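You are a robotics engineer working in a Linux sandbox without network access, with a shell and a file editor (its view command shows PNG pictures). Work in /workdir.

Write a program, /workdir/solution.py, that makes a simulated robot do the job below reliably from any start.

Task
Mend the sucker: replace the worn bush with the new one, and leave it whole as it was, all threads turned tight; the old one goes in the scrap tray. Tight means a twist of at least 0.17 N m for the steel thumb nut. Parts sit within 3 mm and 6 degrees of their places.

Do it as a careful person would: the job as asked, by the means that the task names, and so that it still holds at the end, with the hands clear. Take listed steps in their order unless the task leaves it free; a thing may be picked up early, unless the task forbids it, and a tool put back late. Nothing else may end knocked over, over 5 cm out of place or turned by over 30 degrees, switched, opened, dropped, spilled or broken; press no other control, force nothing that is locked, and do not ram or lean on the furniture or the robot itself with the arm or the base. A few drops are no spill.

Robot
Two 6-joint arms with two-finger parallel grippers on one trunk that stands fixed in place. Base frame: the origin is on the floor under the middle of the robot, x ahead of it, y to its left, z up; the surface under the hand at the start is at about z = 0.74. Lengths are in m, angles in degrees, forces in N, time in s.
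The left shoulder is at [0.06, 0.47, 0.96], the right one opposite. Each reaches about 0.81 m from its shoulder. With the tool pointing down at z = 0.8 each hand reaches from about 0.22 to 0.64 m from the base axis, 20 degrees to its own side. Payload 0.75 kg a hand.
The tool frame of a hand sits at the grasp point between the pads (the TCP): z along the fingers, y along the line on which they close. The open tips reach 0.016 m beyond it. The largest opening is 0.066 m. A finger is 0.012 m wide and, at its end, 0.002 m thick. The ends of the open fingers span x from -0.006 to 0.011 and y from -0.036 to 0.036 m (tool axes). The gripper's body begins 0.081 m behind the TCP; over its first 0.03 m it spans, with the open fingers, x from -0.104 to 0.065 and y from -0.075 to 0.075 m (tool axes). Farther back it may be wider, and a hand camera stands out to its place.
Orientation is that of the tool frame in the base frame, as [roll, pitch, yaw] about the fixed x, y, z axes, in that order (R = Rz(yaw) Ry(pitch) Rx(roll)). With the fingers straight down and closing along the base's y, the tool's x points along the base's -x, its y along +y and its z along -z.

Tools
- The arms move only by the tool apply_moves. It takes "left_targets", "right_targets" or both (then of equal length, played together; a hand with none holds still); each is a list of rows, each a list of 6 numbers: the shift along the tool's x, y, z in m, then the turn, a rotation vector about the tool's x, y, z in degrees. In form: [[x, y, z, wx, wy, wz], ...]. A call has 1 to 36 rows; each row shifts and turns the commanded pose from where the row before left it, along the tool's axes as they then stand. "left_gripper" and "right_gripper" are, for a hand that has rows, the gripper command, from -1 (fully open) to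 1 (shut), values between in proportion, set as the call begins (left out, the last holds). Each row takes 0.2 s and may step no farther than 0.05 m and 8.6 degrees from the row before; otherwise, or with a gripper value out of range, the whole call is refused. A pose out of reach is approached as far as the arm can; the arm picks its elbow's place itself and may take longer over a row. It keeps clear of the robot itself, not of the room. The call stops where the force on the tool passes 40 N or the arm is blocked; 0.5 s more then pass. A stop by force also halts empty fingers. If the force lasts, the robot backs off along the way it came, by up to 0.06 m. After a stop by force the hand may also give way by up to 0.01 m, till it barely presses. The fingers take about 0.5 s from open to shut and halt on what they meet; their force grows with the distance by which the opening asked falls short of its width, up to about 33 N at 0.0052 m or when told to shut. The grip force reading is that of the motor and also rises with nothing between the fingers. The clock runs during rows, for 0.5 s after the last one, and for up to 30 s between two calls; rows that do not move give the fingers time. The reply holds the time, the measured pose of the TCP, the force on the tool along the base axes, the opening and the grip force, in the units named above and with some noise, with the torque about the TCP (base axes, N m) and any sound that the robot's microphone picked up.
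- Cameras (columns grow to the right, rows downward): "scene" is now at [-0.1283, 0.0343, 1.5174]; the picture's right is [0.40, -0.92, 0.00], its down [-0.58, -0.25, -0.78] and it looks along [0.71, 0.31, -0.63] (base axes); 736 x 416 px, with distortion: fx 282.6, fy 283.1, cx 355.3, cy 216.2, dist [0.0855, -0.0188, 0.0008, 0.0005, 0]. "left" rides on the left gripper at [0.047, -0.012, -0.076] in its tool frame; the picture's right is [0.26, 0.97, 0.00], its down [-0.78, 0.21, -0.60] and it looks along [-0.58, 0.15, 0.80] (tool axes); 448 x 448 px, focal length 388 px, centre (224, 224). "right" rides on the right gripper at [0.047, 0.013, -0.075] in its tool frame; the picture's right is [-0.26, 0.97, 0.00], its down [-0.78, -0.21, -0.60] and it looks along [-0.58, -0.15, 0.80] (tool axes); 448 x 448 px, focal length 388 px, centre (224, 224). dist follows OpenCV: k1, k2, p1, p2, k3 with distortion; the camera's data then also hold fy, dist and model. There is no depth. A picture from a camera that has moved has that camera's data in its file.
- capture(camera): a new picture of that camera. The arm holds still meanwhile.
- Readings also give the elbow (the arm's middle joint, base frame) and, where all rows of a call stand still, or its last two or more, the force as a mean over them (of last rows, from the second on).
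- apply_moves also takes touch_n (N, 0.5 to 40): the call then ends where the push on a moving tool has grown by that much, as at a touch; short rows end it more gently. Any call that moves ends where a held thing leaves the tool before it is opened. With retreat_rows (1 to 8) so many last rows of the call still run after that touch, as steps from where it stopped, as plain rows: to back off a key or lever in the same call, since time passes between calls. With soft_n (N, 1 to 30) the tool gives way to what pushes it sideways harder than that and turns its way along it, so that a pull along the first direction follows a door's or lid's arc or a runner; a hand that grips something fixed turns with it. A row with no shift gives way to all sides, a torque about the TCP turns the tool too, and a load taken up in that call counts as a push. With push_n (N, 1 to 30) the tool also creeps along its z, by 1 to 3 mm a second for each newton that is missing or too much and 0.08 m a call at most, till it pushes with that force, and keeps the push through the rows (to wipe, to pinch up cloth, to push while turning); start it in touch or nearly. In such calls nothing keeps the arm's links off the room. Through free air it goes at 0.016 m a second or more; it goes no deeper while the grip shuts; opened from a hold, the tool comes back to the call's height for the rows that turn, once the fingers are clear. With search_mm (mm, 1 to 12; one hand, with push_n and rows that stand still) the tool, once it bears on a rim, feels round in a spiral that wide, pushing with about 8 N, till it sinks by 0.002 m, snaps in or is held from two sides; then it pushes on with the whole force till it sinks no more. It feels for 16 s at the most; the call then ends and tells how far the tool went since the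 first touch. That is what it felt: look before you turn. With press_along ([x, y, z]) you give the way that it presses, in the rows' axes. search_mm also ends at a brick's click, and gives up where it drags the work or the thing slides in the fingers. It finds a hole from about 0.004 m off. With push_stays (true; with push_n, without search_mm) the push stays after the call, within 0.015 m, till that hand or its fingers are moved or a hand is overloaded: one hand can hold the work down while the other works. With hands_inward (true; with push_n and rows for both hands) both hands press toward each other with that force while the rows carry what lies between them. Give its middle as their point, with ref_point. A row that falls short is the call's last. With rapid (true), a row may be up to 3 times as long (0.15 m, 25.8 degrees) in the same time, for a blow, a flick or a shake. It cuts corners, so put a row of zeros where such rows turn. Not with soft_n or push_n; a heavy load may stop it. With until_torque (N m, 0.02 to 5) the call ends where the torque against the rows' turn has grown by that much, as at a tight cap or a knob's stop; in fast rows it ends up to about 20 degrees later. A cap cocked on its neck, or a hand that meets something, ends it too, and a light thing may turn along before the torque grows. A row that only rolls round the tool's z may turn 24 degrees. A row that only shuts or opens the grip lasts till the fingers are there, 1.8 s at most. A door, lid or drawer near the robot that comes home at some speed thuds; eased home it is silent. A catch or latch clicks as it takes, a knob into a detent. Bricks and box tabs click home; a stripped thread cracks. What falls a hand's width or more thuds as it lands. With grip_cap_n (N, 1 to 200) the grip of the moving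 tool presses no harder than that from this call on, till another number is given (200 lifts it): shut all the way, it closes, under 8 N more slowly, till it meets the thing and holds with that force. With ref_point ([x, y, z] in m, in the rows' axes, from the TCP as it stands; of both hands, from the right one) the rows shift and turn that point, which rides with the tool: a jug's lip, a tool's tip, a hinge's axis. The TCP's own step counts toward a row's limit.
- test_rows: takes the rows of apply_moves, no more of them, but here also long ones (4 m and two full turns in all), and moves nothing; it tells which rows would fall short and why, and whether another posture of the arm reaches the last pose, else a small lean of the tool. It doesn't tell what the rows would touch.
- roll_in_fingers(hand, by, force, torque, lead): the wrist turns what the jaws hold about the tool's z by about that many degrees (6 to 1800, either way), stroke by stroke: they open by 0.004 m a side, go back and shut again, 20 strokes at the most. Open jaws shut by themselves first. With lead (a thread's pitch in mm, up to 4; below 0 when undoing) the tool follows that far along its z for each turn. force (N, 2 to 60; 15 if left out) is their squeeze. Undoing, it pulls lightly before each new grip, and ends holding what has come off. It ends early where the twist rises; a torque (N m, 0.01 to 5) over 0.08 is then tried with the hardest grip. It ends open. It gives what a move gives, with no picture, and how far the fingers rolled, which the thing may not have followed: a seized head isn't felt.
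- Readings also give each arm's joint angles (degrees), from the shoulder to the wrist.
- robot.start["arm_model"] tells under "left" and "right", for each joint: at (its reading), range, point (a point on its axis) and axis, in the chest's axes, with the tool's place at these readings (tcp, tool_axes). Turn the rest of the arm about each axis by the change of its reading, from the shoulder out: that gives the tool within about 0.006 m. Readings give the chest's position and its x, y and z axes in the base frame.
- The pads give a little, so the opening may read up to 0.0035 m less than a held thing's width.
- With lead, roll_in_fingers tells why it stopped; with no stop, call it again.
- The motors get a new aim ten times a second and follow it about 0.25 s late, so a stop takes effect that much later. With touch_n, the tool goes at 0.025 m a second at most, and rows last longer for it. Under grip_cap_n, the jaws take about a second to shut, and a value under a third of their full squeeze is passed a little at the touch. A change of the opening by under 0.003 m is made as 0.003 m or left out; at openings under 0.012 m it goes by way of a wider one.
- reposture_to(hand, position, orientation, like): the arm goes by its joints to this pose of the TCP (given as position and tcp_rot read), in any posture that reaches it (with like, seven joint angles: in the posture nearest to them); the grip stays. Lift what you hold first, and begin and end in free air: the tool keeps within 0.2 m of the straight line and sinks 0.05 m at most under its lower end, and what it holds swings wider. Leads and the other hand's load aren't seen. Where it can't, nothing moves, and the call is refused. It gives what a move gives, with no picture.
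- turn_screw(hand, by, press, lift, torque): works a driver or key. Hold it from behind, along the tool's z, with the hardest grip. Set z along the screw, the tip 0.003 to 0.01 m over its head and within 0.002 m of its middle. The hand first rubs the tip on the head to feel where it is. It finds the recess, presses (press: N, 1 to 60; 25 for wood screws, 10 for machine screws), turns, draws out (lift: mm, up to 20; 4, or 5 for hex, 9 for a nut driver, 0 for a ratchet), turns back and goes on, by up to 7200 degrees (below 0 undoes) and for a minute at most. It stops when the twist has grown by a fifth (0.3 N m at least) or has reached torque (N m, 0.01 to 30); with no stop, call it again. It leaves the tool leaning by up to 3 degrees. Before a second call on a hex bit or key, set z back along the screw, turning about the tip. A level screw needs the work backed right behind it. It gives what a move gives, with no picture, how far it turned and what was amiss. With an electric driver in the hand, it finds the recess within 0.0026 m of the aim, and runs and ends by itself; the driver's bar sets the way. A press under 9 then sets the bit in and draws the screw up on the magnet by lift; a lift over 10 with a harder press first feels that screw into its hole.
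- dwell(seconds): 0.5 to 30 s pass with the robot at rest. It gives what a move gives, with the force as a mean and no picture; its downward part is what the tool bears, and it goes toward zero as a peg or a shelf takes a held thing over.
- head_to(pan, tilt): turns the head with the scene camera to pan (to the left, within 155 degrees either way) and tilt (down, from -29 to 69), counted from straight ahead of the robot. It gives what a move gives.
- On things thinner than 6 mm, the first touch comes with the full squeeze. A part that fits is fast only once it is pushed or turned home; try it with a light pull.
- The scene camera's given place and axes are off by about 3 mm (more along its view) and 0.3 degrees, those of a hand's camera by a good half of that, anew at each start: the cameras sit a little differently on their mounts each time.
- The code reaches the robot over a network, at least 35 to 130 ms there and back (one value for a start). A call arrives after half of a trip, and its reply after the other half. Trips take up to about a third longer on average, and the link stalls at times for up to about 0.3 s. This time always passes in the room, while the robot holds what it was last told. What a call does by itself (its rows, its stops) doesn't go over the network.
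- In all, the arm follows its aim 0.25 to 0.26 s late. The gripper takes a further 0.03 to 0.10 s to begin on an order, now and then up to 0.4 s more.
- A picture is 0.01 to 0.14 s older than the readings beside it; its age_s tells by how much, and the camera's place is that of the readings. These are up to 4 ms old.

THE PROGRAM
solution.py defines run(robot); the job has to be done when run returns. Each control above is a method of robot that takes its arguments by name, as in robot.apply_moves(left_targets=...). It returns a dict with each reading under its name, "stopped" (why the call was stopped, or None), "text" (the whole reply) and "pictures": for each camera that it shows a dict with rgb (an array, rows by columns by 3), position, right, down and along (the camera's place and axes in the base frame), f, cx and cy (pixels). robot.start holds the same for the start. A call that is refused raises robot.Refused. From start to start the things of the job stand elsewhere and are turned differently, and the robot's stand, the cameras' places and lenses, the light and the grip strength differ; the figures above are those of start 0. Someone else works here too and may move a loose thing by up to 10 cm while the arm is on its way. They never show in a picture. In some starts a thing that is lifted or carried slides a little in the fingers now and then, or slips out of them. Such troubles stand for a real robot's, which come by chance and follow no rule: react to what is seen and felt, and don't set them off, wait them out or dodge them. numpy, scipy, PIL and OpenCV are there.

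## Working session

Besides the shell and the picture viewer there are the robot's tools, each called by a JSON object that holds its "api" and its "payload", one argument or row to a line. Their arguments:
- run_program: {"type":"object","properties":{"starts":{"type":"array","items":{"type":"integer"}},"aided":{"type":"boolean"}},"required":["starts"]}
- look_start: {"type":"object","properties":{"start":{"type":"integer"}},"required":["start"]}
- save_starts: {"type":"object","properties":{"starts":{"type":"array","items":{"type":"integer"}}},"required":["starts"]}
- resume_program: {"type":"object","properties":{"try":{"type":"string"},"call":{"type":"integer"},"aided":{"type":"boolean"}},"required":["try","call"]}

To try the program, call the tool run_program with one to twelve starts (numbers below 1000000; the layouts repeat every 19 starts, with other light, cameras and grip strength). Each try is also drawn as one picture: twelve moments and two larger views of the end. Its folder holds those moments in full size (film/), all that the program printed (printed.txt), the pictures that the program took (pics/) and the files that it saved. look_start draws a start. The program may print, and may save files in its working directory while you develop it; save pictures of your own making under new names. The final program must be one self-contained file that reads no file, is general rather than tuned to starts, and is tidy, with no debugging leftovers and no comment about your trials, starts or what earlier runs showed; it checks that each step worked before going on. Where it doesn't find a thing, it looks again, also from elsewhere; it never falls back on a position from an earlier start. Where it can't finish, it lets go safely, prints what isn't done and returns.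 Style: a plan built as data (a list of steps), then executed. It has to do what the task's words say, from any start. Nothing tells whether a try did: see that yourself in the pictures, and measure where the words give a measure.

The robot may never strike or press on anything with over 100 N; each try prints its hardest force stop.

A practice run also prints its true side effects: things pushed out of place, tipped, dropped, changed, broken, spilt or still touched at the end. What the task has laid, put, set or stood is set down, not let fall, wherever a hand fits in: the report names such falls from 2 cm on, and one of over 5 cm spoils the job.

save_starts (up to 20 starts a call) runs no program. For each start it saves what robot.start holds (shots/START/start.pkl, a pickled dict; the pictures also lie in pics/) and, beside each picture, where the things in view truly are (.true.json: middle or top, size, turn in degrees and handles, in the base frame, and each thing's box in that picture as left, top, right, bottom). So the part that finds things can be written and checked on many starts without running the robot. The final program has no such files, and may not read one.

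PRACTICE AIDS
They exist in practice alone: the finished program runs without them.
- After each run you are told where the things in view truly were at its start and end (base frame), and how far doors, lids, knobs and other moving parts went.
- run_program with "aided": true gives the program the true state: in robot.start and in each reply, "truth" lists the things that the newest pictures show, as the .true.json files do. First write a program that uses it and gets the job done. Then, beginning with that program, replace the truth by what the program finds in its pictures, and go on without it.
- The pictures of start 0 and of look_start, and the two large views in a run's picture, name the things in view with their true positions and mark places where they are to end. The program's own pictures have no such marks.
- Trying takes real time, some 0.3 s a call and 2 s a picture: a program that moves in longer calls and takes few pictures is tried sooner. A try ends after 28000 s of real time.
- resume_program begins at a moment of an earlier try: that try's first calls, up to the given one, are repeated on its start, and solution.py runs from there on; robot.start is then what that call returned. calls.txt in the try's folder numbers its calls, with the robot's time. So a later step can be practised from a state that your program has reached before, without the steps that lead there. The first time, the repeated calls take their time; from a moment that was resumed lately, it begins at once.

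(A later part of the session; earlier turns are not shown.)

```bash
cd /workdir && cat src/p1b_parts.py src/p2b_scene.py; cat src/dev.py
```

```text
# ---------------------------------------------------------------- the sucker and its parts
# The sucker's frame: on the bench under the piston, x along the cover plate, the label facing -y.
# A part's frame: at the middle of its foot.

STUD_X, STUD_TOP, PISTON_TOP, THREAD_LENGTH, THREAD_PITCH = 45.0, 78.6, 109.0, 6.0, 1.0
BODY = [Block(59.8, 24, 16.7, 50, [(0, 12.5)]), Block(64.2, 27.2, 0, 16.7), Block(86.5, 11.5, 0, 6.2),
        loop([(-35, -24.1, 23), (35, -24.1, 23), (35, -24.1, 43), (-35, -24.1, 43)])]
BODY += [Round([(6.9, 50), (6.9, 60.4), (2.8, 60.5), (2.8, STUD_TOP - 0.9), (1.9, STUD_TOP)], x=x)
         for x in (-STUD_X, STUD_X)]
PISTON = Round([(6, 14), (6, 68.6), (5, 69.6), (4, 69.7), (4, 92), (3, 93)])
CUP = Round([(9.3, 0), (9.3, 10), (16, 15), (16, 16.6)], 4.0, mouth=12.2)
RING = Round([(9.05, 0), (9.05, 13.2)], 4.3)
NUT = Round([(9.7, 0), (11.8, 1), (11.8, 12.1)], 3.1)
PLATE = Block(58, 19, 0, 7.6, [(0, 10.5), (-STUD_X, 3.5), (STUD_X, 3.5)])
BUSH = Round([(12, 0), (12, 12), (17, 12.1), (17, 22.1), (9.9, 22.2), (9.9, 30)], 6.5)

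# The tilts of its axis at which a shape can lie on the bench.
TILTS = {CUP: (66, -66, -180), RING: (-90,), NUT: (90, -90, -180), BUSH: (67, -67, 90, -90, 132, -132, -180)}

# What the hand has to keep clear of: (x, y, half length, half width, rounding, top).
BODY_BULK = [(0, 0, 64, 27, 0, 17), (0, 0, 87, 12, 0, 11), (0, 0, 60, 24, 0, 50), (0, 0, 2, 36, 4, 42)]
BODY_BULK += [(x, 0, 0, 0, radius, top) for x in (-STUD_X, STUD_X) for radius, top in ((7, 61), (3, 79))]
BULKS = {PISTON: [(0, 0, 0, 0, 6, 70), (0, 0, 0, 0, 4, 93)], PLATE: [(0, 0, 58, 19, 0, 8)]}
TRAY_BULK = [(0, 0, 0, 0, 75, 26)]
TRUNK_BULK = [(0, 0, 160, 600, 0, 885)]
DECOY_BULK = [(0, 0, 0, 0, 10, 90)]
TRAY_FLOOR = TABLE + 4

# The fingers open so much wider than a part. A crowded bush is taken by its neck, a crowded plate
# near an end or by the web between its middle hole and a side.
GAPE, NECK_LEVEL, NECK_OPENING, PLATE_END, PLATE_WEB = 15.0, 27.0, 31.0, 42.0, 10.4
SQUASHED_CUP = 12.0


class Part:
    """A part and how it is handled.

    level is the height at which the pads take it, seat its place on the sucker and pin the height
    of what it slides over there. swing is how far the hand may be turned from the sucker's x axis.
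    A firm part is known to sit still on the sucker, and serves as a landmark. A lost one has been
    dropped, and of a doubtful one it has yet to be seen from near by which way up it is.
    """

    def __init__(self, name, form, colour, width, level, seat, pin, swing, force, wiggle):
        self.name, self.form, self.colour, self.width, self.level = name, form, colour, width, level
        self.seat, self.pin, self.swing, self.force, self.wiggle = seat, pin, swing, force, wiggle
        self.tilts = (0, *TILTS.get(form, ()))
        self.place, self.last_known, self.decoys = None, None, []
        self.mounted = self.firm = self.lost = self.doubtful = False
        self.lay(0)

    def lay(self, tilt, crowded=0):
        """Take the part as lying with its axis tilted so far toward +x; its frame stays level.

        A crowded part is gripped in any way that will get it out: the plate at an end (1, -1) or a web (2, -2).
        """
        form = self.form
        outline = np.vstack(form.edges(np.array([50.0, 0, 1000])))[:, :3]
        self.tilt, self.rest, self.crowded = tilt, np.eye(4), crowded
        self.grip, self.opening, self.waist = UP * self.level, self.width + GAPE, self.width
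        if tilt:
            turn = pose(expm([0, np.radians(tilt), 0])) @ shift(z=-self.level)
            self.rest = shift(z=-apply(turn, outline)[:, 2].min()) @ turn
            self.grip = UP * max(8, self.level if tilt == -180 else apply(self.rest, self.grip)[2])
        elif crowded and form is BUSH:
            self.grip, self.opening = UP * NECK_LEVEL, NECK_OPENING
        if abs(crowded) == 2:
            self.grip[1] = np.sign(crowded) * (self.width - PLATE_WEB) / 2
            self.opening, self.waist = PLATE_WEB + GAPE, PLATE_WEB
        elif form is PLATE:
            self.grip[0] = PLATE_END * crowded
        elif form is CUP:
            self.waist = SQUASHED_CUP
        elif crowded:
            self.waist = min(2 * form.r.min(), form.z[-1])
        outline = apply(self.rest, outline)
        self.shapes = [Laid(form, self.rest)]
        self.round = form is not PLATE and (tilt % 180 == 0 or bool(crowded))
        self.height, self.radius = outline[:, 2].max(), np.hypot(*outline[:, :2].T).max()
        self.middle = UP * self.height / 2
        self.bulk = BULKS.get(form, [(0, 0, 0, 0, self.radius, self.height)])

    def standing(self):
        """A copy of the part as it is when upright."""
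        other = copy.copy(self)
        other.lay(0)
        return other

    def hold(self, lean):
        """The part's pose in the tool frame when it is taken with the fingers leaning so."""
        rot = leaning(lean)
        return inv(pose(rot, self.grip - rot @ PADS))

    def face(self):
        """Points just under the part's upper side."""
        form = self.form
        if form is PLATE:
            return np.array([(x, y, self.height) for x in range(-50, 51, 10) for y in (-14, 14)], float)
        rings = [circle(0, z, (np.interp(z, form.z, form.r) + form.bore) / 2)[:, :3]
                 for z in np.linspace(form.z[0] + 2, form.z[-1] - 2, 3)]
        points = apply(self.rest, np.vstack(rings))
        return points[points[:, 2] >= np.percentile(points[:, 2], 75)]


def make_parts():
    parts = [Part("piston", PISTON, plain, 8, 88, shift(z=16), 50, 90, 12, 8),
             Part("cup", CUP, red, 32, 12, shift(z=99), PISTON_TOP, 90, 32, 0),
             Part("ring", RING, plain, 18, 8, shift(z=85.6), PISTON_TOP, 90, 10, 8),
             Part("first nut", NUT, plain, 23.6, 7.5, shift(-STUD_X, 0, 68.1), STUD_TOP, 35, 2.5, 0),
             Part("second nut", NUT, plain, 23.6, 7.5, shift(STUD_X, 0, 68.1), STUD_TOP, 35, 2.5, 0),
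             Part("plate", PLATE, blue, 38, 5.5, shift(z=60.5), STUD_TOP, 0, 12, 1.5),
             Part("worn bush", BUSH, brown, 34, 19.5, shift(z=38), PISTON_TOP, 50, 30, 8),
             Part("new bush", BUSH, brass, 34, 19.5, shift(z=38), PISTON_TOP, 50, 26, 8)]
    return {part.name: part for part in parts}


def hand_points(opening, camera):
    """Points on the fingers and on the underside of the gripper and its camera, in the tool frame."""
    corners = [finger_corners(opening, side, -48.0) for side in (-1, 1)]
    ends = np.vstack([np.stack([c[:4], c[4:]], 1) for c in corners])
    ends = np.vstack([ends, (ends[[0, 1, 4, 5]] + ends[[2, 3, 6, 7]]) / 2])
    limit = np.array([25, opening / 2 + 22, 50])
    points = [np.clip(np.linspace(tip, root, 15), -limit, limit) for tip, root in ends]
    for x, y, half_x, half_y, z in ((0, 0, 18, 75, -72), (*1.08 * camera[:2], 12, 12, -72), (-61, 0, 42, 21, -90)):
        points.append([(x + dx, y + dy, z)
                       for dx in range(-half_x, half_x + 1, 6) for dy in range(-half_y, half_y + 1, 6)])
    return np.vstack(points)


def distance_to(points, obstacles):
    """How far each point is outside the nearest of the obstacles, given as (bulk, place)."""
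    out = np.full(len(points), np.inf)
    for bulk, place in obstacles:
        local = apply(inv(place), points)
        for x, y, half_x, half_y, rounding, top in bulk:
            beyond = np.abs(local[:, :2] - [x, y]) - [half_x, half_y]
            aside = np.hypot(*np.maximum(beyond, 0).T) + np.minimum(beyond.max(1), 0) - rounding
            beyond = np.c_[aside, local[:, 2] - top]
            out = np.minimum(out, np.hypot(*np.maximum(beyond, 0).T) + np.minimum(beyond.max(1), 0))
    return out


# ---------------------------------------------------------------- the scene camera

class Scene:
    """One picture of the scene camera, resampled as maps of level planes."""

    CELL = 3.0
    GRID = np.stack(np.meshgrid(np.arange(120, 900, CELL), np.arange(-450, 700, CELL), indexing="ij"), -1)

    def __init__(self, picture):
        self.rgb, self.camera = balanced(picture["rgb"]), camera_pose(picture)
        self.lens = np.array([[picture["f"], 0, picture["cx"] - 0.5],
                              [0, picture.get("fy", picture["f"]), picture["cy"] - 0.5], [0, 0, 1]])
        self.distortion = np.array(picture.get("dist", np.zeros(5)), float)

    def colours(self, points):
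        """The colours seen at a two-dimensional array of points."""
        seen = apply(inv(self.camera), points.reshape(-1, 3))
        pixels = cv2.projectPoints(seen, np.zeros(3), np.zeros(3), self.lens, self.distortion)[0]
        pixels = pixels.reshape(*points.shape[:2], 2).astype(np.float32)
        return cv2.remap(self.rgb, pixels[..., 0], pixels[..., 1], cv2.INTER_LINEAR)

    def plane(self, height):
        return self.colours(np.dstack([self.GRID, np.full(self.GRID.shape[:2], TABLE + height)]))

    def patches(self, colour, height, least, most):
        """The points of each patch of a colour whose area on a plane lies between two bounds."""
        count, labels, stats, _ = cv2.connectedComponentsWithStats(colour(self.plane(height)).astype(np.uint8))
        return [self.GRID[labels == k] for k in range(1, count) if least < stats[k, 4] * self.CELL ** 2 < most]

    def suckers(self):
        """Likely poses of the sucker, the best first: a red cup over a blue plate."""
        plate = np.array([(x, y, z) for x in range(-56, 57, 8) for y, z in ((-19, 63), (-15, 68), (15, 68))], float)
        beside = np.array([(x, y, 66) for x in range(-56, 57, 16) for y in (-32, 30)] +
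                          [(x, y, 66) for x in (-68, 68) for y in range(-16, 17, 8)], float)
        found = []
        for cup in self.patches(red, 112, 300, 2500):
            places = [yawed(yaw, [*cup.mean(0) + (x, y), TABLE])
                      for yaw in range(-180, 0, 2) for x in (-6, -3, 0, 3, 6) for y in (-6, -3, 0, 3, 6)]
            inner, outer = (np.clip(-sum(ratios(self.colours(np.array([apply(p, points) for p in places])))), 0, 1)
                            for points in (plate, beside))
            merit = inner.mean(1) - outer.mean(1)
            found.append((merit.max(), places[merit.argmax()]))
        return [place for merit, place in sorted(found, key=lambda pair: -pair[0]) if merit > 0.1]

    def trays(self):
        """Places of red patches of the scrap tray's size, the largest first."""
        patches = sorted(self.patches(red, 14, 6000, 25000), key=len, reverse=True)
        middles = [cv2.minAreaRect(patch.astype(np.float32))[0] for patch in patches]
        return [shift(x, y, TABLE) for x, y in middles]

    def places(self, colour, least, most):
        """Places of small things of a colour on the bench."""
        return [shift(*patch.mean(0), TABLE) for patch in self.patches(colour, 20, least, most)]

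    def room(self):
        """For each cell of the grid, how far the bare bench reaches round it."""
        logs = np.log(cv2.medianBlur(self.plane(0), 5).astype(np.float32) + 8)
        smooth = np.linalg.norm([cv2.Sobel(logs, cv2.CV_32F, *d) / 8 for d in ((1, 0), (0, 1))], axis=(0, 3)) < 0.045
        _, labels = cv2.connectedComponents(smooth.astype(np.uint8), connectivity=4)
        ahead = (np.abs(self.GRID - [400, 150]) < [130, 250]).all(2) & smooth
        bench = labels == np.bincount(labels[ahead], minlength=1).argmax()
        _, labels, stats, _ = cv2.connectedComponentsWithStats((~bench).astype(np.uint8))
        bench |= stats[labels, 4] < 30
        return cv2.distanceTransform(np.pad(bench, 1).astype(np.uint8), cv2.DIST_L2, 5)[1:-1, 1:-1] * self.CELL

import pickle as _pickle, time as _time, copy as _copy, glob as _glob, traceback as _tb
np.set_printoptions(suppress=True, linewidth=200, precision=2)
DEV = dict(n=0, truth=None, log=[], fits=[], pics=[], marks={}, base=None, depth=0, job=None)
_trace = open('trace.txt', 'w')
def say(*a):
    print(f'{DEV["n"]:4d} ' + '  ' * DEV['depth'] + ' '.join(str(x) for x in a), file=_trace, flush=True)
def _r(x, k=1): return np.round(x, k)
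def _rel(frame, point=np.zeros(3)):
    J = DEV['job']
    return apply(inv(J.sucker) @ frame, point) if J is not None and J.sucker is not None else apply(frame, point)
def _tilt(frame): return np.degrees(np.arccos(np.clip(frame[2, 2], -1, 1)))
def _true(name):
    J = DEV['job']; out = []
    for t in DEV['truth'] or []:
        if 'centre' in t and name.split()[-1] in t['name'] and ('bush' not in name or name == t['name']):
            out.append((t['centre'], t))
    return out
def _truth_text(part):
    J = DEV['job']; c = _true(part.name)
    if not c or part.place is None: return ''
    t = min(c, key=lambda p: np.linalg.norm(1000 * np.array(p[0]) - part.place[:3, 3]))[1]
    S = DEV.get('true_sucker', J.sucker)
    return f"| true {_r(apply(inv(S), 1000 * np.array(t['centre']))[:2], 0)} foot {round(t['foot_top_z'][0] * 1000 - 740)} tilt {t['tilt']}" + (f" yaw {t['yaw']:.0f}" if 'nut' in part.name else '')
class _Robot:
    def __init__(s, r, start): s._r = r; s.start = start; s.Refused = r.Refused
    def __getattr__(s, name):
        f = getattr(s._r, name)
        def call(**kw):
            DEV['n'] += 1
            r = f(**kw)
            if r.get('truth') and r.get('pictures'): DEV['truth'] = r['truth']
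            if r.get('heard') or 'push_n' in kw: say('!', name, 'HEARD', r.get('heard'), r.get('stopped'), r.get('the left tool went since the first touch'), r.get('left_mean force'), 'clock', r['clock'])
            DEV['log'].append((DEV['n'], name, kw, {k: v for k, v in r.items() if k != 'pictures'}))
            for cam, p in r.get('pictures', {}).items():
                DEV['pics'].append((DEV['n'], cam, {**p, 'rgb': cv2.imencode('.png', p['rgb'])[1]}))
            return r
        return call
_send = Arm.send
def _logged_send(a, commands, opening=None, **o):
    try: return _send(a, commands, opening, **o)
    finally:
        J = DEV['job']; r = a.reply; s = a.side
        t = a.tool; pt = J.hold[:3, 3] if J.held and J.arm is a else PADS
        say(f". {'foot' if pt is not PADS else 'pads'} {_r(_rel(t, pt))} hd {wrap(yaw_of(t) + 180):.0f} lag {_r(np.degrees(a.angles - a.aims() - a.sag))} eff {a.effort():.1f} w {a.width:.1f} g {r[s + '_grip_force']:.0f} F {_r(r[s + '_ft_force'], 0)} Tz {r[s + '_torque'][2]} tw {a.twisting():.2f}",
            '!' + r['stopped'][:70] if r['stopped'] else '', '!HEARD ' + str(r['heard']) if r.get('heard') else '', '!REACH' if 'out of reach' in r['text'] else '')
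def _dropping_send(a, commands, opening=None, **o):
    J = DEV['job']
    if globals().get('NEARDROP') and a.holding and J.held.name in NEARDROP and (J.held.name, len(DEV['marks'])) not in DEV.setdefault('dropped', []):
        rng = DEV.setdefault('rng', np.random.default_rng(int(1e4 * a.read[0, 3]) + globals().get('SEED', 0)))
        key = (J.held.name, len(DEV['marks']))
        plans = DEV.setdefault('plans', {})
        if key not in plans: plans[key] = (J.held.mounted, rng.random() < globals().get('ONPIN', 0.5), rng.uniform(83, 112), rng.uniform(8, 70), rng.uniform(-35, 35))
        off, on_pin, zr, dr, roll = plans[key]
        if (1000 * dr) % 1 > globals().get('CHANCE', 1): DEV['dropped'].append(key); return _logged_send(a, commands, opening, **o)
        if J.held.form is not PLATE: on_pin = False
        for k, c in enumerate(commands):
            p = _rel(a.tool @ inv(a.command) @ c @ J.hold); d = np.hypot(*p[:2])
            if (p[2] > zr if on_pin else d > dr) if off else (p[2] < zr and d < 8 if on_pin else d < dr):
                DEV['dropped'].append(key)
                _logged_send(a, commands[:k + 1], opening, **o); a.holding = False
                if on_pin: _logged_send(a, [a.command @ yawed(roll * (i + 1) / 3) for i in range(3)])
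                say('!! DROP', J.held.name, plans[key], _r(p)); _logged_send(a, [a.command] * 2, J.held.opening)
                raise Slip('drop')
    if globals().get('DROP') and a.holding and len(commands) > 8 and not J.held.mounted:
        rng = DEV.setdefault('rng', np.random.default_rng(int(1e4 * a.read[0, 3]) + globals().get('SEED', 0)))
        done = DEV.setdefault('dropped', [])
        if rng.random() < DROP and (J.held.name, len(DEV['marks'])) not in done:
            done.append((J.held.name, len(DEV['marks']))); k = rng.integers(1, len(commands) - 1)
            _logged_send(a, commands[:k], opening, **o); a.holding = False
            say('!! DROP', J.held.name); _logged_send(a, commands[k:k + 1], J.held.opening)
            raise Slip('drop')
    return _logged_send(a, commands, opening, **o)
Arm.send = _dropping_send
_fit = View.fit
def _name(s):
    if isinstance(s[0], Laid): return (_name0(s[0].shape), s[0].frame)
    return _name0(s)
def _name0(s):
    for k, v in globals().items():
        if v is s: return k
    return '?'
def _packed(v):
    if not hasattr(v, 'packed'): v.packed = np.packbits(v.hidden)
    return v.packed
def _logged_fit(self, group, prior, spread, about, others=(), reach=0, swing=False):
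    found = _fit(self, group, prior, spread, about, others, reach, swing)
    DEV['fits'].append(dict(n=DEV['pics'][-1][0] if DEV['pics'] else 0, group=[(_name(s), p) for s, p in group], others=[(_name(s), p) for s, p in others],
        prior=prior, spread=spread, about=about, reach=reach, swing=swing, frame=found.frame, score=found.score, count=found.count, hidden=_packed(self), camera=self.camera))
    return found
View.fit = _logged_fit
def _short(v):
    if isinstance(v, Part): return v.name
    if isinstance(v, np.ndarray) and v.shape == (4, 4): return f'@{_r(_rel(v))}'
    if isinstance(v, (float, np.floating)): return f'{v:.2f}'
    if isinstance(v, tuple): return '(' + ','.join(_short(x) for x in v) + ')'
    if isinstance(v, (View, range, Scene)): return ''
    if isinstance(v, Arm): return v.side
    if isinstance(v, list): return '[..]'
    return str(v)
def _wrap(cls, name, before=True, after=None):
    f = getattr(cls, name)
    def g(s, *a, **k):
        if before: say(f'> {name}', *[_short(x) for x in a], *[f'{x}={_short(y)}' for x, y in k.items()])
        DEV['depth'] += before; n0 = len(DEV['fits']); t0 = s.arm.tool if isinstance(s, Bench) else None
        h0 = s.hold if isinstance(s, Bench) else None
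        try: r = f(s, *a, **k)
        except Trouble as e:
            DEV['depth'] -= before; say(f'< {name} RAISED {type(e).__name__} {e}'); raise
        DEV['depth'] -= before
        if after: say(f'< {name}', after(s, a, r, DEV['fits'][n0:], t0, h0))
        return r
    setattr(cls, name, g)
def _best(fits):
    f = max(fits, key=lambda f: f['score'] * np.sqrt(f['count'])); return f"{f['score']:.2f}/{f['count']}"
def _sight(s, a, r, fits, t0, h0):
    g = gap(s.arm.tool, t0)
    return f"{_best(fits[:1])} {'' if r.anchored else 'LOOSE'} corr {_r(g[:3])} {_r(np.degrees(g[3:]))}"
def _held(s, a, r, fits, t0, h0):
    p = s.held; d = inv(h0) @ s.hold; c = UP * p.grip
    return f"{p.name} {_best(fits)} {'MISSED' if h0 is s.hold else ''} moved {_r(apply(d, c) - c)} {_r(np.degrees(logm(d[:3, :3])))} foot {_r(_rel(p.place))} tilt {_tilt(p.place):.1f} {_truth_text(p)}"
def _located(s, a, r, fits, t0, h0):
    p = a[0]
    return f"{p.name} {bool(r)} {'REST %d' % p.tilt if p.tilt else ''} {_best(fits) if fits else ''} " + (f"foot {_r(_rel(p.place))} mid {_r(_rel(p.place, p.middle)[:2])} tilt {_tilt(p.place):.1f} {_truth_text(p)}" if p.place is not None else '')
_ret = lambda s, a, r, *_: _short(r)
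_wrap(Bench, 'sight', False, _sight); _wrap(Bench, 'see_held', False, _held); _wrap(Bench, 'locate', False, _located); _wrap(Bench, 'scan', False, _located)
for _n in ('creep', 'press'): _wrap(Arm, _n, True, _ret)
_wrap(Arm, 'settle')
_wrap(Arm, 'find_mount', False, lambda s, a, r, fits, *_: f'{r} {_best(fits)}')
for _n in ('stance', 'free_spot'): _wrap(Hands, _n, False, _ret)
for _n in ('wrench', 'takes_thread'): _wrap(Hands, _n, True, _ret)
_wrap(Hands, 'stroke', False, lambda s, a, r, *_: f'{a[1]:.0f} {a[2]:.0f} rise {s.rise_of(a[0]):.1f}')
for _c, _skip in ((Bench, ('search', 'calibrate', 'look_at')), (Job, ('recover', 'retrieve', 'give_up', 'change_hands', 'bring_back')), (Hands, ('reach_for', 'let_go', 'draw_off', 'set_down', 'thread_on', 'push_home', 'carry_to_pin', 'press_on', 'park'))):
    for _n in _skip:
        if hasattr(_c, _n): _wrap(_c, _n)
def _plain(v):
    if isinstance(v, Part): return ('#part', v.name)
    if isinstance(v, Arm): return ('#arm', v.side)
    return _copy.deepcopy(v)
def mark(job, name):
    DEV['marks'][name] = dict(n=DEV['n'], truth=DEV['truth'], true_sucker=DEV.get('true_sucker'),
        job={k: _plain(v) for k, v in vars(job).items() if k not in ('robot', 'arms', 'parts')},
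        arms={s: {k: _plain(v) for k, v in vars(a).items() if k not in ('robot', 'chain')} for s, a in job.arms.items()},
        parts={n: {k: _plain(v) for k, v in vars(p).items() if k in ('place', 'mounted', 'firm', 'lost', 'doubtful', 'tilt', 'last_known')} for n, p in job.parts.items()})
    say(f'== {name} @call {DEV["n"]} clock {job.arm.reply["clock"]}')
def restore(job):
    m = DEV['base']
    def live(v):
        if isinstance(v, tuple) and len(v) == 2 and isinstance(v[0], str):
            if v[0] == '#part': return job.parts[v[1]]
            if v[0] == '#arm': return job.arms[v[1]]
        return v
    for k, v in m['job'].items(): setattr(job, k, live(v))
    for s, d in m['arms'].items():
        for k, v in d.items(): setattr(job.arms[s], k, live(v))
        job.arms[s].holding = bool(job.arms[s].holding)
    for n, d in m['parts'].items():
        for k, v in d.items(): setattr(job.parts[n], k, live(v))
        job.parts[n].lay(job.parts[n].tilt)
    DEV['truth'] = m['truth']
    if 'fitter' not in m['job']: job.fitter = job.arms['left']
    for a in job.arms.values(): a.relax(); DEV['n'] -= 0
    if m['true_sucker'] is not None: DEV['true_sucker'] = m['true_sucker']
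_init = Job.__init__
def _job_init(job, robot):
    _init(job, robot); DEV['job'] = job
    if DEV['base']: restore(job)
    else:
        for t in robot.start.get('truth') or []:
            if t['name'] == 'blue cover plate' and 'centre' in t: DEV['true_sucker'] = yawed(t['yaw'], [1000 * t['centre'][0], 1000 * t['centre'][1], TABLE])
Job.__init__ = _job_init
def _marked(k, f):
    def g(job, *a):
        if k not in DEV['marks']:
            mark(job, k)
        say('#####', f.__name__, *a); DEV['depth'] = 0
        try: return f(job, *a)
        except Trouble as e:
            say('STEP RAISED', e); print(f'[{DEV["n"]}]', end=' '); raise
    g.__name__ = f.__name__; g.__doc__ = f.__doc__
    return g
_run = run
def run(robot):
    t = _time.time()
    start = robot.start
    if 'CASES' in globals():
        global RESUME
        RESUME, PLAN[:] = CASES[min(CASES, key=lambda c: abs(c - start['clock']))]
    PLAN[:] = [(_marked(k, step[0]), *step[1:]) for k, step in enumerate(PLAN)][:globals().get('UPTO', 99)]
    if 'arm_model' not in start or start.get('clock', 0) > 0.5:
        old = _pickle.load(open(f'/workdir/runs/{RESUME[0]}/log.pkl', 'rb'))
        start = old['start']; DEV['base'] = old['marks'][RESUME[1]]; DEV['n'] = DEV['base']['n']
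        PLAN[:] = PLAN[RESUME[2] if len(RESUME) > 2 else RESUME[1]:]
    try:
        _run(_Robot(robot, start))
        mark(DEV['job'], 'end')
    except Exception:
        say(_tb.format_exc()); print(_tb.format_exc()[-350:])
    finally:
        print('\ncalls', DEV['n'], 'pictures', len(DEV['pics']), 'real', round(_time.time() - t), 'clock', DEV['job'].arm.reply['clock'])
        DEV['start'] = start; DEV['job'] = None
        pics, fits = DEV.pop('pics'), DEV.pop('fits')
        _pickle.dump(DEV, open('log.pkl', 'wb'))
        for k in range(0, len(pics), 60): _pickle.dump(pics[k:k + 60], open(f'pics{k:03d}.pkl', 'wb'))
        _pickle.dump(fits, open('fits.pkl', 'wb'))
```

```bash
cd /workdir && cat src/p3_arm.py; cat ed.py
```

```text
# ---------------------------------------------------------------- the arm

JOINTS = [0, 1, 3, 4, 5, 6]
FULL_OPENING = 66.0
TRAVEL_HEIGHT = TABLE + 170
SINKING_LAG = np.radians([0, 0.2, 0.1, 0, 0, 0])
FRICTION, BACKLASH = 8.5, 24.0
LARGEST_LAG = np.radians([0.7, 11, 8, 1.3, 1.1, 2.5])
DEAD_ZONE = np.radians([0.04, 0.05, 0.08, 0.15, 0.12, 0.3])
BREAKAWAY = np.radians([0.1, 0.7, 0.4, 0.15, 0.3, 0.2])
STIFFNESS = 1000 * np.array([43, 265, 227, 10.6, 37, 8.5])
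FREE_READING = {1: -8.5, -1: 5.0}
GEARING = {1: np.array([1, 2.2, 2.2, 1, 1, 1]), -1: np.ones(6)}
FORCE_LIMIT = 38.0
ASTRAY = 25.0
LOCAL_ERROR = spread_of([1.0] * 3, [0.3] * 3)
MOVE_ERROR = spread_of([0.3] * 3, [0.1] * 3)


class Chain:
    """The arm's kinematics, as its motors read."""

    def __init__(self, start, side):
        model = start["arm_model"][side]
        chest = pose(np.array(start["chest axes"]).T, 1000 * np.array(start["chest position"]))
        self.home = np.radians(model["at"])[JOINTS]
        self.points = apply(chest, 1000 * np.array(model["point"])[JOINTS])
        axes = np.array(model["axis"])[JOINTS] @ chest[:3, :3].T
        self.axes = axes / np.linalg.norm(axes, axis=1)[:, None]
        self.tool = chest @ pose(Rotation.from_matrix(np.array(model["tool_axes"]).T).as_matrix(),
                                 1000 * np.array(model["tcp"]))
        self.shoulder = self.points[1]
        self.wrist = apply(inv(self.tool), self.points[4])
        self.length = np.linalg.norm(self.points[[1, 4]] - self.points[2], axis=1).sum()

    def forward(self, angles):
        """The tool's pose and its Jacobian."""
        frame, axes, points = np.eye(4), [], []
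        for axis, point, turn in zip(self.axes, self.points, angles - self.home):
            axes.append(frame[:3, :3] @ axis)
            points.append(apply(frame, point))
            frame = frame @ twist(np.r_[0, 0, 0, axis * turn], point)
        frame = frame @ self.tool
        return frame, np.vstack([np.cross(axes, frame[:3, 3] - points).T, np.transpose(axes)])

    def inverse(self, target, angles):
        scale = np.r_[1, 1, 1, 300, 300, 300]
        for _ in range(40):
            frame, jacobian = self.forward(angles)
            miss, jacobian = gap(target, frame) * scale, jacobian * scale[:, None]
            if np.abs(miss).max() < 0.005:
                break
            step = np.linalg.solve(jacobian.T @ jacobian + np.eye(6), jacobian.T @ miss)
            angles = angles + step * min(1, 0.3 / np.abs(step).max())
        return angles

    def spare(self, tool):
        """By how much the wrist could go farther out before the arm is stretched."""
        arm = apply(tool, self.wrist) - self.shoulder
        distance = np.linalg.norm(arm)
        bend = max(np.radians(7), np.radians(11.5) - np.arcsin(arm[2] / distance))
        return self.length * np.cos(bend) - distance

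    def wrist_bend(self, tool):
        """By about how many degrees the fingers point below or beside the forearm; at zero the wrist flips over."""
        arm = apply(tool, self.wrist) - self.shoulder
        distance = np.linalg.norm(arm)
        slope = np.arcsin(arm[2] / distance) - np.arccos(min(1, distance / self.length))
        forearm = expm(UP * np.arctan2(arm[1], arm[0])) @ expm([0, -slope, 0])
        _, beside, above = tool[:3, 2] @ forearm
        return np.degrees(max(-above, 0.6 * abs(beside) - 0.8 * above))

    def within_reach(self, tool):
        """The pose itself, or the pose drawn in toward the shoulder till the arm reaches it."""
        inward = (self.shoulder - apply(tool, self.wrist)) * [1, 1, 0]
        for _ in range(4):
            tool = shift(*inward / np.linalg.norm(inward) * max(0, -self.spare(tool))) @ tool
        return tool


class Arm:
    """One arm. Poses given to it and told by it are true ones, as far as its camera has shown.

    The error of its readings is kept in a Kalman filter: an offset of each joint, a misplacement
    of the world about `anchor`, and a rest that holds only near the last picture.
    """

    def __init__(self, robot, side):
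        self.robot, self.side = robot, side
        self.chain = Chain(robot.start, side)
        self.sounds = ""
        self.take(robot.start)
        self.command, self.rows = self.read, 0
        self.opening, self.holding = FULL_OPENING, False
        self.anchor, self.last_seen = np.zeros(3), self.read
        self.error = np.zeros(18)
        self.spread = np.diag(np.r_[np.full(6, np.radians(2)), 6, 6, 3, np.radians([0.3, 0.3, 3]),
                                    np.sqrt(np.diag(LOCAL_ERROR))] ** 2)
        self.mount = inv(self.read) @ camera_pose(robot.start["pictures"][side])

    def take(self, reply):
        self.reply = reply
        self.sounds += str(reply.get("heard") or "")
        turn = Rotation.from_euler("xyz", reply[self.side + "_tcp_rot"], degrees=True)
        self.read = pose(turn.as_matrix(), 1000 * np.array(reply[self.side + "_position"]))
        self.angles = self.chain.inverse(self.read, np.radians(reply[self.side + "_joint angles"])[JOINTS])
        self.width = 1000 * reply[self.side + "_gripper_width"]

    # -- readings and truth

    def nearness(self, read):
        step = gap(read, self.last_seen)
        return np.exp(-(np.linalg.norm(step[:3]) + 150 * np.linalg.norm(step[3:])) / 200)

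    def sensitivity(self, read):
        """How the filter's state moves the tool at a read pose."""
        jacobian = self.chain.forward(self.chain.inverse(self.chain.within_reach(read), self.angles))[1]
        world = np.eye(6)
        world[:3, 3:] = -cross_matrix(read[:3, 3] - self.anchor)
        return np.hstack([jacobian, world, self.nearness(read) * np.eye(6)])

    @property
    def tool(self):
        return nudged(self.read, self.sensitivity(self.read) @ self.error)

    def reading_for(self, tool):
        read = tool
        for _ in range(2):
            read = nudged(tool, -self.sensitivity(read) @ self.error)
        return read

    def doubt(self):
        """Move the filter on to the present pose; gives the covariance of the tool's pose."""
        keep = np.r_[np.ones(12), np.full(6, self.nearness(self.read))]
        self.error, self.spread = self.error * keep, self.spread * np.outer(keep, keep)
        self.spread[12:, 12:] += (1 - keep[-1] ** 2) * LOCAL_ERROR + MOVE_ERROR
        self.last_seen = self.read
        h = self.sensitivity(self.read)
        return h @ self.spread @ h.T

    def learn(self, tool, information):
        """Take in a tool pose that was fitted with the filter's own prediction as its prior."""
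        h = self.sensitivity(self.read)
        prior = h @ self.spread @ h.T
        gain = self.spread @ h.T @ np.linalg.inv(prior)
        self.error = self.error + gain @ (gap(tool, self.read) - h @ self.error)
        self.spread = self.spread - gain @ (prior - np.linalg.inv(np.linalg.inv(prior) + information)) @ gain.T

    def shed_world_error(self):
        """Drop the level misplacement of the world; gives the motion that makes up for it."""
        level = self.error[6:12] * [1, 1, 0, 0, 0, 1]
        self.error[6:12] -= level
        return twist(-level, self.anchor)

    def look(self):
        view = View(self.robot.capture(camera=self.side)["pictures"][self.side])
        view.hide_fingers(inv(self.mount), self.width)
        view.camera = self.tool @ self.mount
        return view

    def find_mount(self):
        """Correct the camera's place on the hand by where it sees the open fingers."""
        view = View(self.robot.capture(camera=self.side)["pictures"][self.side])
        found = view.fit([([finger_outline(self.width)], np.eye(4))], inv(self.mount),
                         spread_of([2, 2, 2], [0.05] * 3), (0, 0, 10), reach=24, swing=True)
        if found.score > 0.6:
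            self.mount = inv(found.frame)
        return found.score > 0.6

    # -- moving

    def send(self, commands, opening=None, **options):
        """Play command poses, one a row; an early stop leaves the command where the hand is."""
        while commands:
            rows = []
            for command in commands[:36]:
                step = inv(self.command) @ command
                rows.append([*(step[:3, 3] / 1000).tolist(), *np.degrees(logm(step[:3, :3])).tolist()])
                self.command, self.rows = command, self.rows + 1
            if opening is not None:
                self.opening = float(np.clip(opening, 0, FULL_OPENING))
                options[self.side + "_gripper"] = 1 - 2 * self.opening / FULL_OPENING
            self.take(self.robot.apply_moves(**{self.side + "_targets": rows}, **options))
            stopped = self.reply["stopped"]
            if stopped or "push_n" in options or "out of reach" in self.reply["text"]:
                self.relax()
            if self.holding and (self.width < 1 or "left the tool" in str(stopped)):
                self.holding = False
                raise Slip("the part has left the fingers")
            if stopped:
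                return False
            commands = commands[36:] and self.straight(self.command, commands[36], 30) + commands[37:]
        return True

    def relax(self):
        """Take the strain out of all joints. This also makes the command a known one again."""
        self.command, self.rows = self.chain.within_reach(self.chain.forward(self.angles - self.sag)[0]), 0
        turn = Rotation.from_matrix(self.command[:3, :3]).as_euler("xyz", degrees=True)
        try:
            self.take(self.robot.reposture_to(hand=self.side, position=(self.command[:3, 3] / 1000).tolist(),
                                              orientation=turn.tolist(), like=self.reply[self.side + "_joint angles"]))
        except self.robot.Refused:
            self.command = self.read

    def refresh(self):
        """Keep the small errors of many rows from adding up in the command."""
        if self.rows > 50:
            self.relax()

    def press(self, force, rows=6, **options):
        """Let the arm press straight down by itself."""
        self.send([self.command] * rows, push_n=force, press_along=(-UP @ self.tool[:3, :3]).tolist(), **options)

    def straight(self, start, end, stride):
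        step = gap(end, start)
        n = int(np.ceil(max(np.linalg.norm(step[:3]) / stride, np.degrees(np.linalg.norm(step[3:])) / 7, 0.1)))
        return [self.chain.within_reach(nudged(start, step * (k + 1) / n)) for k in range(n)]

    def command_for(self, tool):
        read = self.chain.within_reach(self.reading_for(tool))
        return self.chain.forward(self.chain.inverse(read, self.angles) - SINKING_LAG)[0]

    def move_by(self, x=0.0, y=0.0, z=0.0, stride=10, **options):
        return self.send(self.straight(self.command, shift(x, y, z) @ self.command, stride), **options)

    def travel(self, tool, height=TRAVEL_HEIGHT, **options):
        """Go up, across above everything, and down to a pose, so that friction always holds the arm back alike."""
        self.refresh()
        end = self.command_for(tool)
        lift = height - (self.tool[2, 3] - self.read[2, 3])
        tops = [shift(z=max(least, lift - c[2, 3])) @ c for c, least in ((self.command, 0), (end, BACKLASH))]
        rows = self.straight(self.command, tops[0], 20)
        tops = [self.chain.within_reach(top) for top in tops]
        a, b = (self.chain.inverse(top, self.angles) for top in tops)
        b[3:] = wrap(b[3:] if b[4] > 0 else b[3:] * [1, -1, 1] + [np.pi, 0, np.pi], 2 * np.pi)
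        step = gap(tops[1], tops[0])
        n = 1 + int(max(np.linalg.norm(step[:3]) / 25, np.degrees(np.abs(b - a).max()) / 4,
                        np.degrees(np.linalg.norm(step[3:])) / 5))
        for k in range(1, n + 1):
            row = self.chain.forward(a + (b - a) * k / n)[0]
            rows.append(self.chain.within_reach(shift(z=max(0, lift - row[2, 3])) @ row))
        rows += self.straight(shift(z=tops[1][2, 3] - end[2, 3]) @ end, end, 15)
        if not self.send(rows, **options):
            raise Trouble(f"the {self.side} hand was stopped on its way")

    def grip(self, opening, rows=3, **options):
        self.send([self.command] * rows, opening, **options)

    def miss(self, tool, point):
        """How far a point that rides with the tool is from where the pose would put it."""
        return apply(tool, point) - apply(self.tool, point)

    def bearing(self, point=PADS):
        """The joint offsets with which the hand pulls a point straight up with one newton."""
        frame, jacobian = self.chain.forward(self.angles)
        return jacobian.T @ np.r_[UP, np.cross(frame[:3, :3] @ point, UP)] / STIFFNESS

    @property
    def sag(self):
        """How far the joints hang behind their aims when their friction bears nothing."""
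        reach = np.linalg.norm(self.read[:2, 3] - self.chain.shoulder[:2])
        return np.radians([0, 0.0024 * reach, 0.4, 0, 0, 0])

    def aims(self):
        return self.chain.inverse(self.command, self.angles)

    def effort(self):
        """The upward pull, in newtons, that the shoulder spends on its friction and on the work."""
        return (self.aims() + self.sag - self.angles)[1] / self.bearing()[1]

    def twisting(self):
        """The clockwise twist, in N m, that the wrist spends on its friction and on the work."""
        by_lag = np.radians(yaw_of(inv(self.read) @ self.command)) * STIFFNESS[5] / 1000
        return (by_lag - self.read[:3, 2] @ self.reply[self.side + "_torque"]) / 2

    def angles_for(self, tool):
        return self.chain.inverse(self.chain.within_reach(self.reading_for(tool)), self.angles)

    def drive(self, aims, rows=1, wait=0, **options):
        """Take the command to these joint angles, after so many rows of standing still."""
        start = self.aims()
        rows = max(rows, int(np.ceil(np.max(np.degrees(np.abs(aims - start)) / [2, 2, 3, 4, 4, 8]))))
        path = [self.chain.forward(start + (aims - start) * (k + 1) / rows)[0] for k in range(rows)]
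        return self.send([self.command] * wait + path, **options)

    def roll(self, degrees, rise=0.0, wait=0, **options):
        """Roll the hand; positive is clockwise as seen from above."""
        n = int(np.ceil(abs(degrees) / 23))
        rows = [shift(z=rise * k / n) @ self.command @ yawed(degrees * k / n) for k in range(1, n + 1)]
        return self.send([self.command] * wait + rows, **options)

    def roll_to(self, tool, opening):
        """Set the fingers, then roll to a pose near by, with no strain in the joints."""
        self.refresh()
        end = self.chain.forward(self.angles_for(tool) - self.sag)[0]
        degrees = yaw_of(inv(self.command) @ end)
        n = int(np.ceil(abs(degrees) / 23))
        rolls = [end @ yawed(degrees * (k / n - 1)) for k in range(1, n + 1)]
        return self.send([self.command] + self.straight(self.command, end @ yawed(-degrees), 5) + rolls, opening)

    def held_back(self, aims):
        """Aims with the weak joints kept near where they are, so that nothing is forced sideways."""
        return np.clip(aims, self.angles - self.sag - LARGEST_LAG, self.angles - self.sag + LARGEST_LAG)

    def settle(self, tool, point=PADS, level=1.8, tries=5):
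        """Work a point of the hand onto the upright through its place in a pose.

        The fine work is left to the two wrist joints, each pushed on a little till it slips.
        """
        for _ in range(tries):
            miss = self.miss(tool, point)
            if not level < np.hypot(*miss[:2]) < ASTRAY:
                break
            aims = self.aims()
            if np.hypot(*miss[:2]) > 5:
                need = self.angles_for(shift(z=-miss[2]) @ tool) - self.angles
                way = np.sign(need) * (np.abs(need) > 2 * DEAD_ZONE)
                aims += 0.7 * need + way * np.maximum(0, BREAKAWAY - way * (aims + self.sag - self.angles))
            else:
                jacobian = self.chain.forward(self.angles)[1][:2, 3:5]
                need = np.linalg.solve(jacobian, miss[:2])
                wanted = np.abs(need) * np.linalg.norm(jacobian, axis=0) > 0.65 * level
                aims[3:5] += wanted * np.sign(need) * np.maximum(0.7 * np.abs(need), np.radians(0.12))
            self.drive(self.held_back(aims))

    def creep(self, tool, point=PADS, force=5.0, stride=3.0, wiggle=0.0, near=0.6):
        """Work straight up or down to a pose with at most this force beyond the arm's friction.

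        Gives the distance that is left. A wiggle of the wrist keeps a sliding part from jamming.
        """
        self.refresh()
        way = 1 if self.miss(tool, point)[2] > 0 else -1
        aims = self.aims() + way * max(0, FRICTION - 3.5 - way * self.effort()) * self.bearing(point)
        progress, turned, idle = stride, 0.0, 0
        for _ in range(int(2 * abs(self.miss(tool, point)[2]) / stride + force) + 20):
            left = way * self.miss(tool, point)[2]
            if np.hypot(*self.miss(tool, point)[:2]) > ASTRAY:
                raise Trouble(f"the {self.side} hand has been forced off its way")
            if left <= near or idle >= 2:
                break
            here = shift(z=-way * left) @ tool
            step = min(stride, 0.5 + 0.7 * left)
            rest = self.angles_for(here)
            ahead = self.angles_for(shift(z=way * step) @ here) - rest
            share = np.clip(progress / step, 0, 1)
            reading = self.reply[self.side + "_ft_force"]
            load = min(way * (FREE_READING[way] - reading[2]), (way * self.effort() - FRICTION - 1.5) / GEARING[way][1])
            room = min(force - load, FORCE_LIMIT - np.linalg.norm(reading))
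            astray = rest - self.angles
            astray[5] += turned
            aims += 0.6 * (share if load > 2 else 1) * astray * (np.abs(astray) > DEAD_ZONE)
            push = way * GEARING[way] * min(1.1 * step * (1 - share), room)
            aims = self.held_back(aims) + ahead * share + push * self.bearing(point)
            swing = -np.radians(wiggle) * (np.sign(turned) or 1) - turned
            aims[5], turned = aims[5] + swing, turned + swing
            if not self.drive(aims, 1 + int(step / 3.1)):
                break
            progress = left - way * self.miss(tool, point)[2]
            idle = idle + 1 if room < 1 and progress < 0.3 else 0
        if turned:
            self.roll(np.degrees(turned))
        return way * self.miss(tool, point)[2]
def sub(path, old, new, count=1):
    path='src/'+path; s=open(path).read(); assert s.count(old)>=1, (path, old); open(path,'w').write(s.replace(old,new,count))
def cut(path, first, last, new):
    path='src/'+path; s=open(path).read(); a=s.index(first); b=s.index(last,a+1) if last else len(s); open(path,'w').write(s[:a]+new+s[b:])
A,E4,H,J,P,V,S='p3_arm.py','p4_eyes.py','p5_hands.py','p6_job.py','p1b_parts.py','p2_vision.py','p2b_scene.py'

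B='p1_shapes.py'
```

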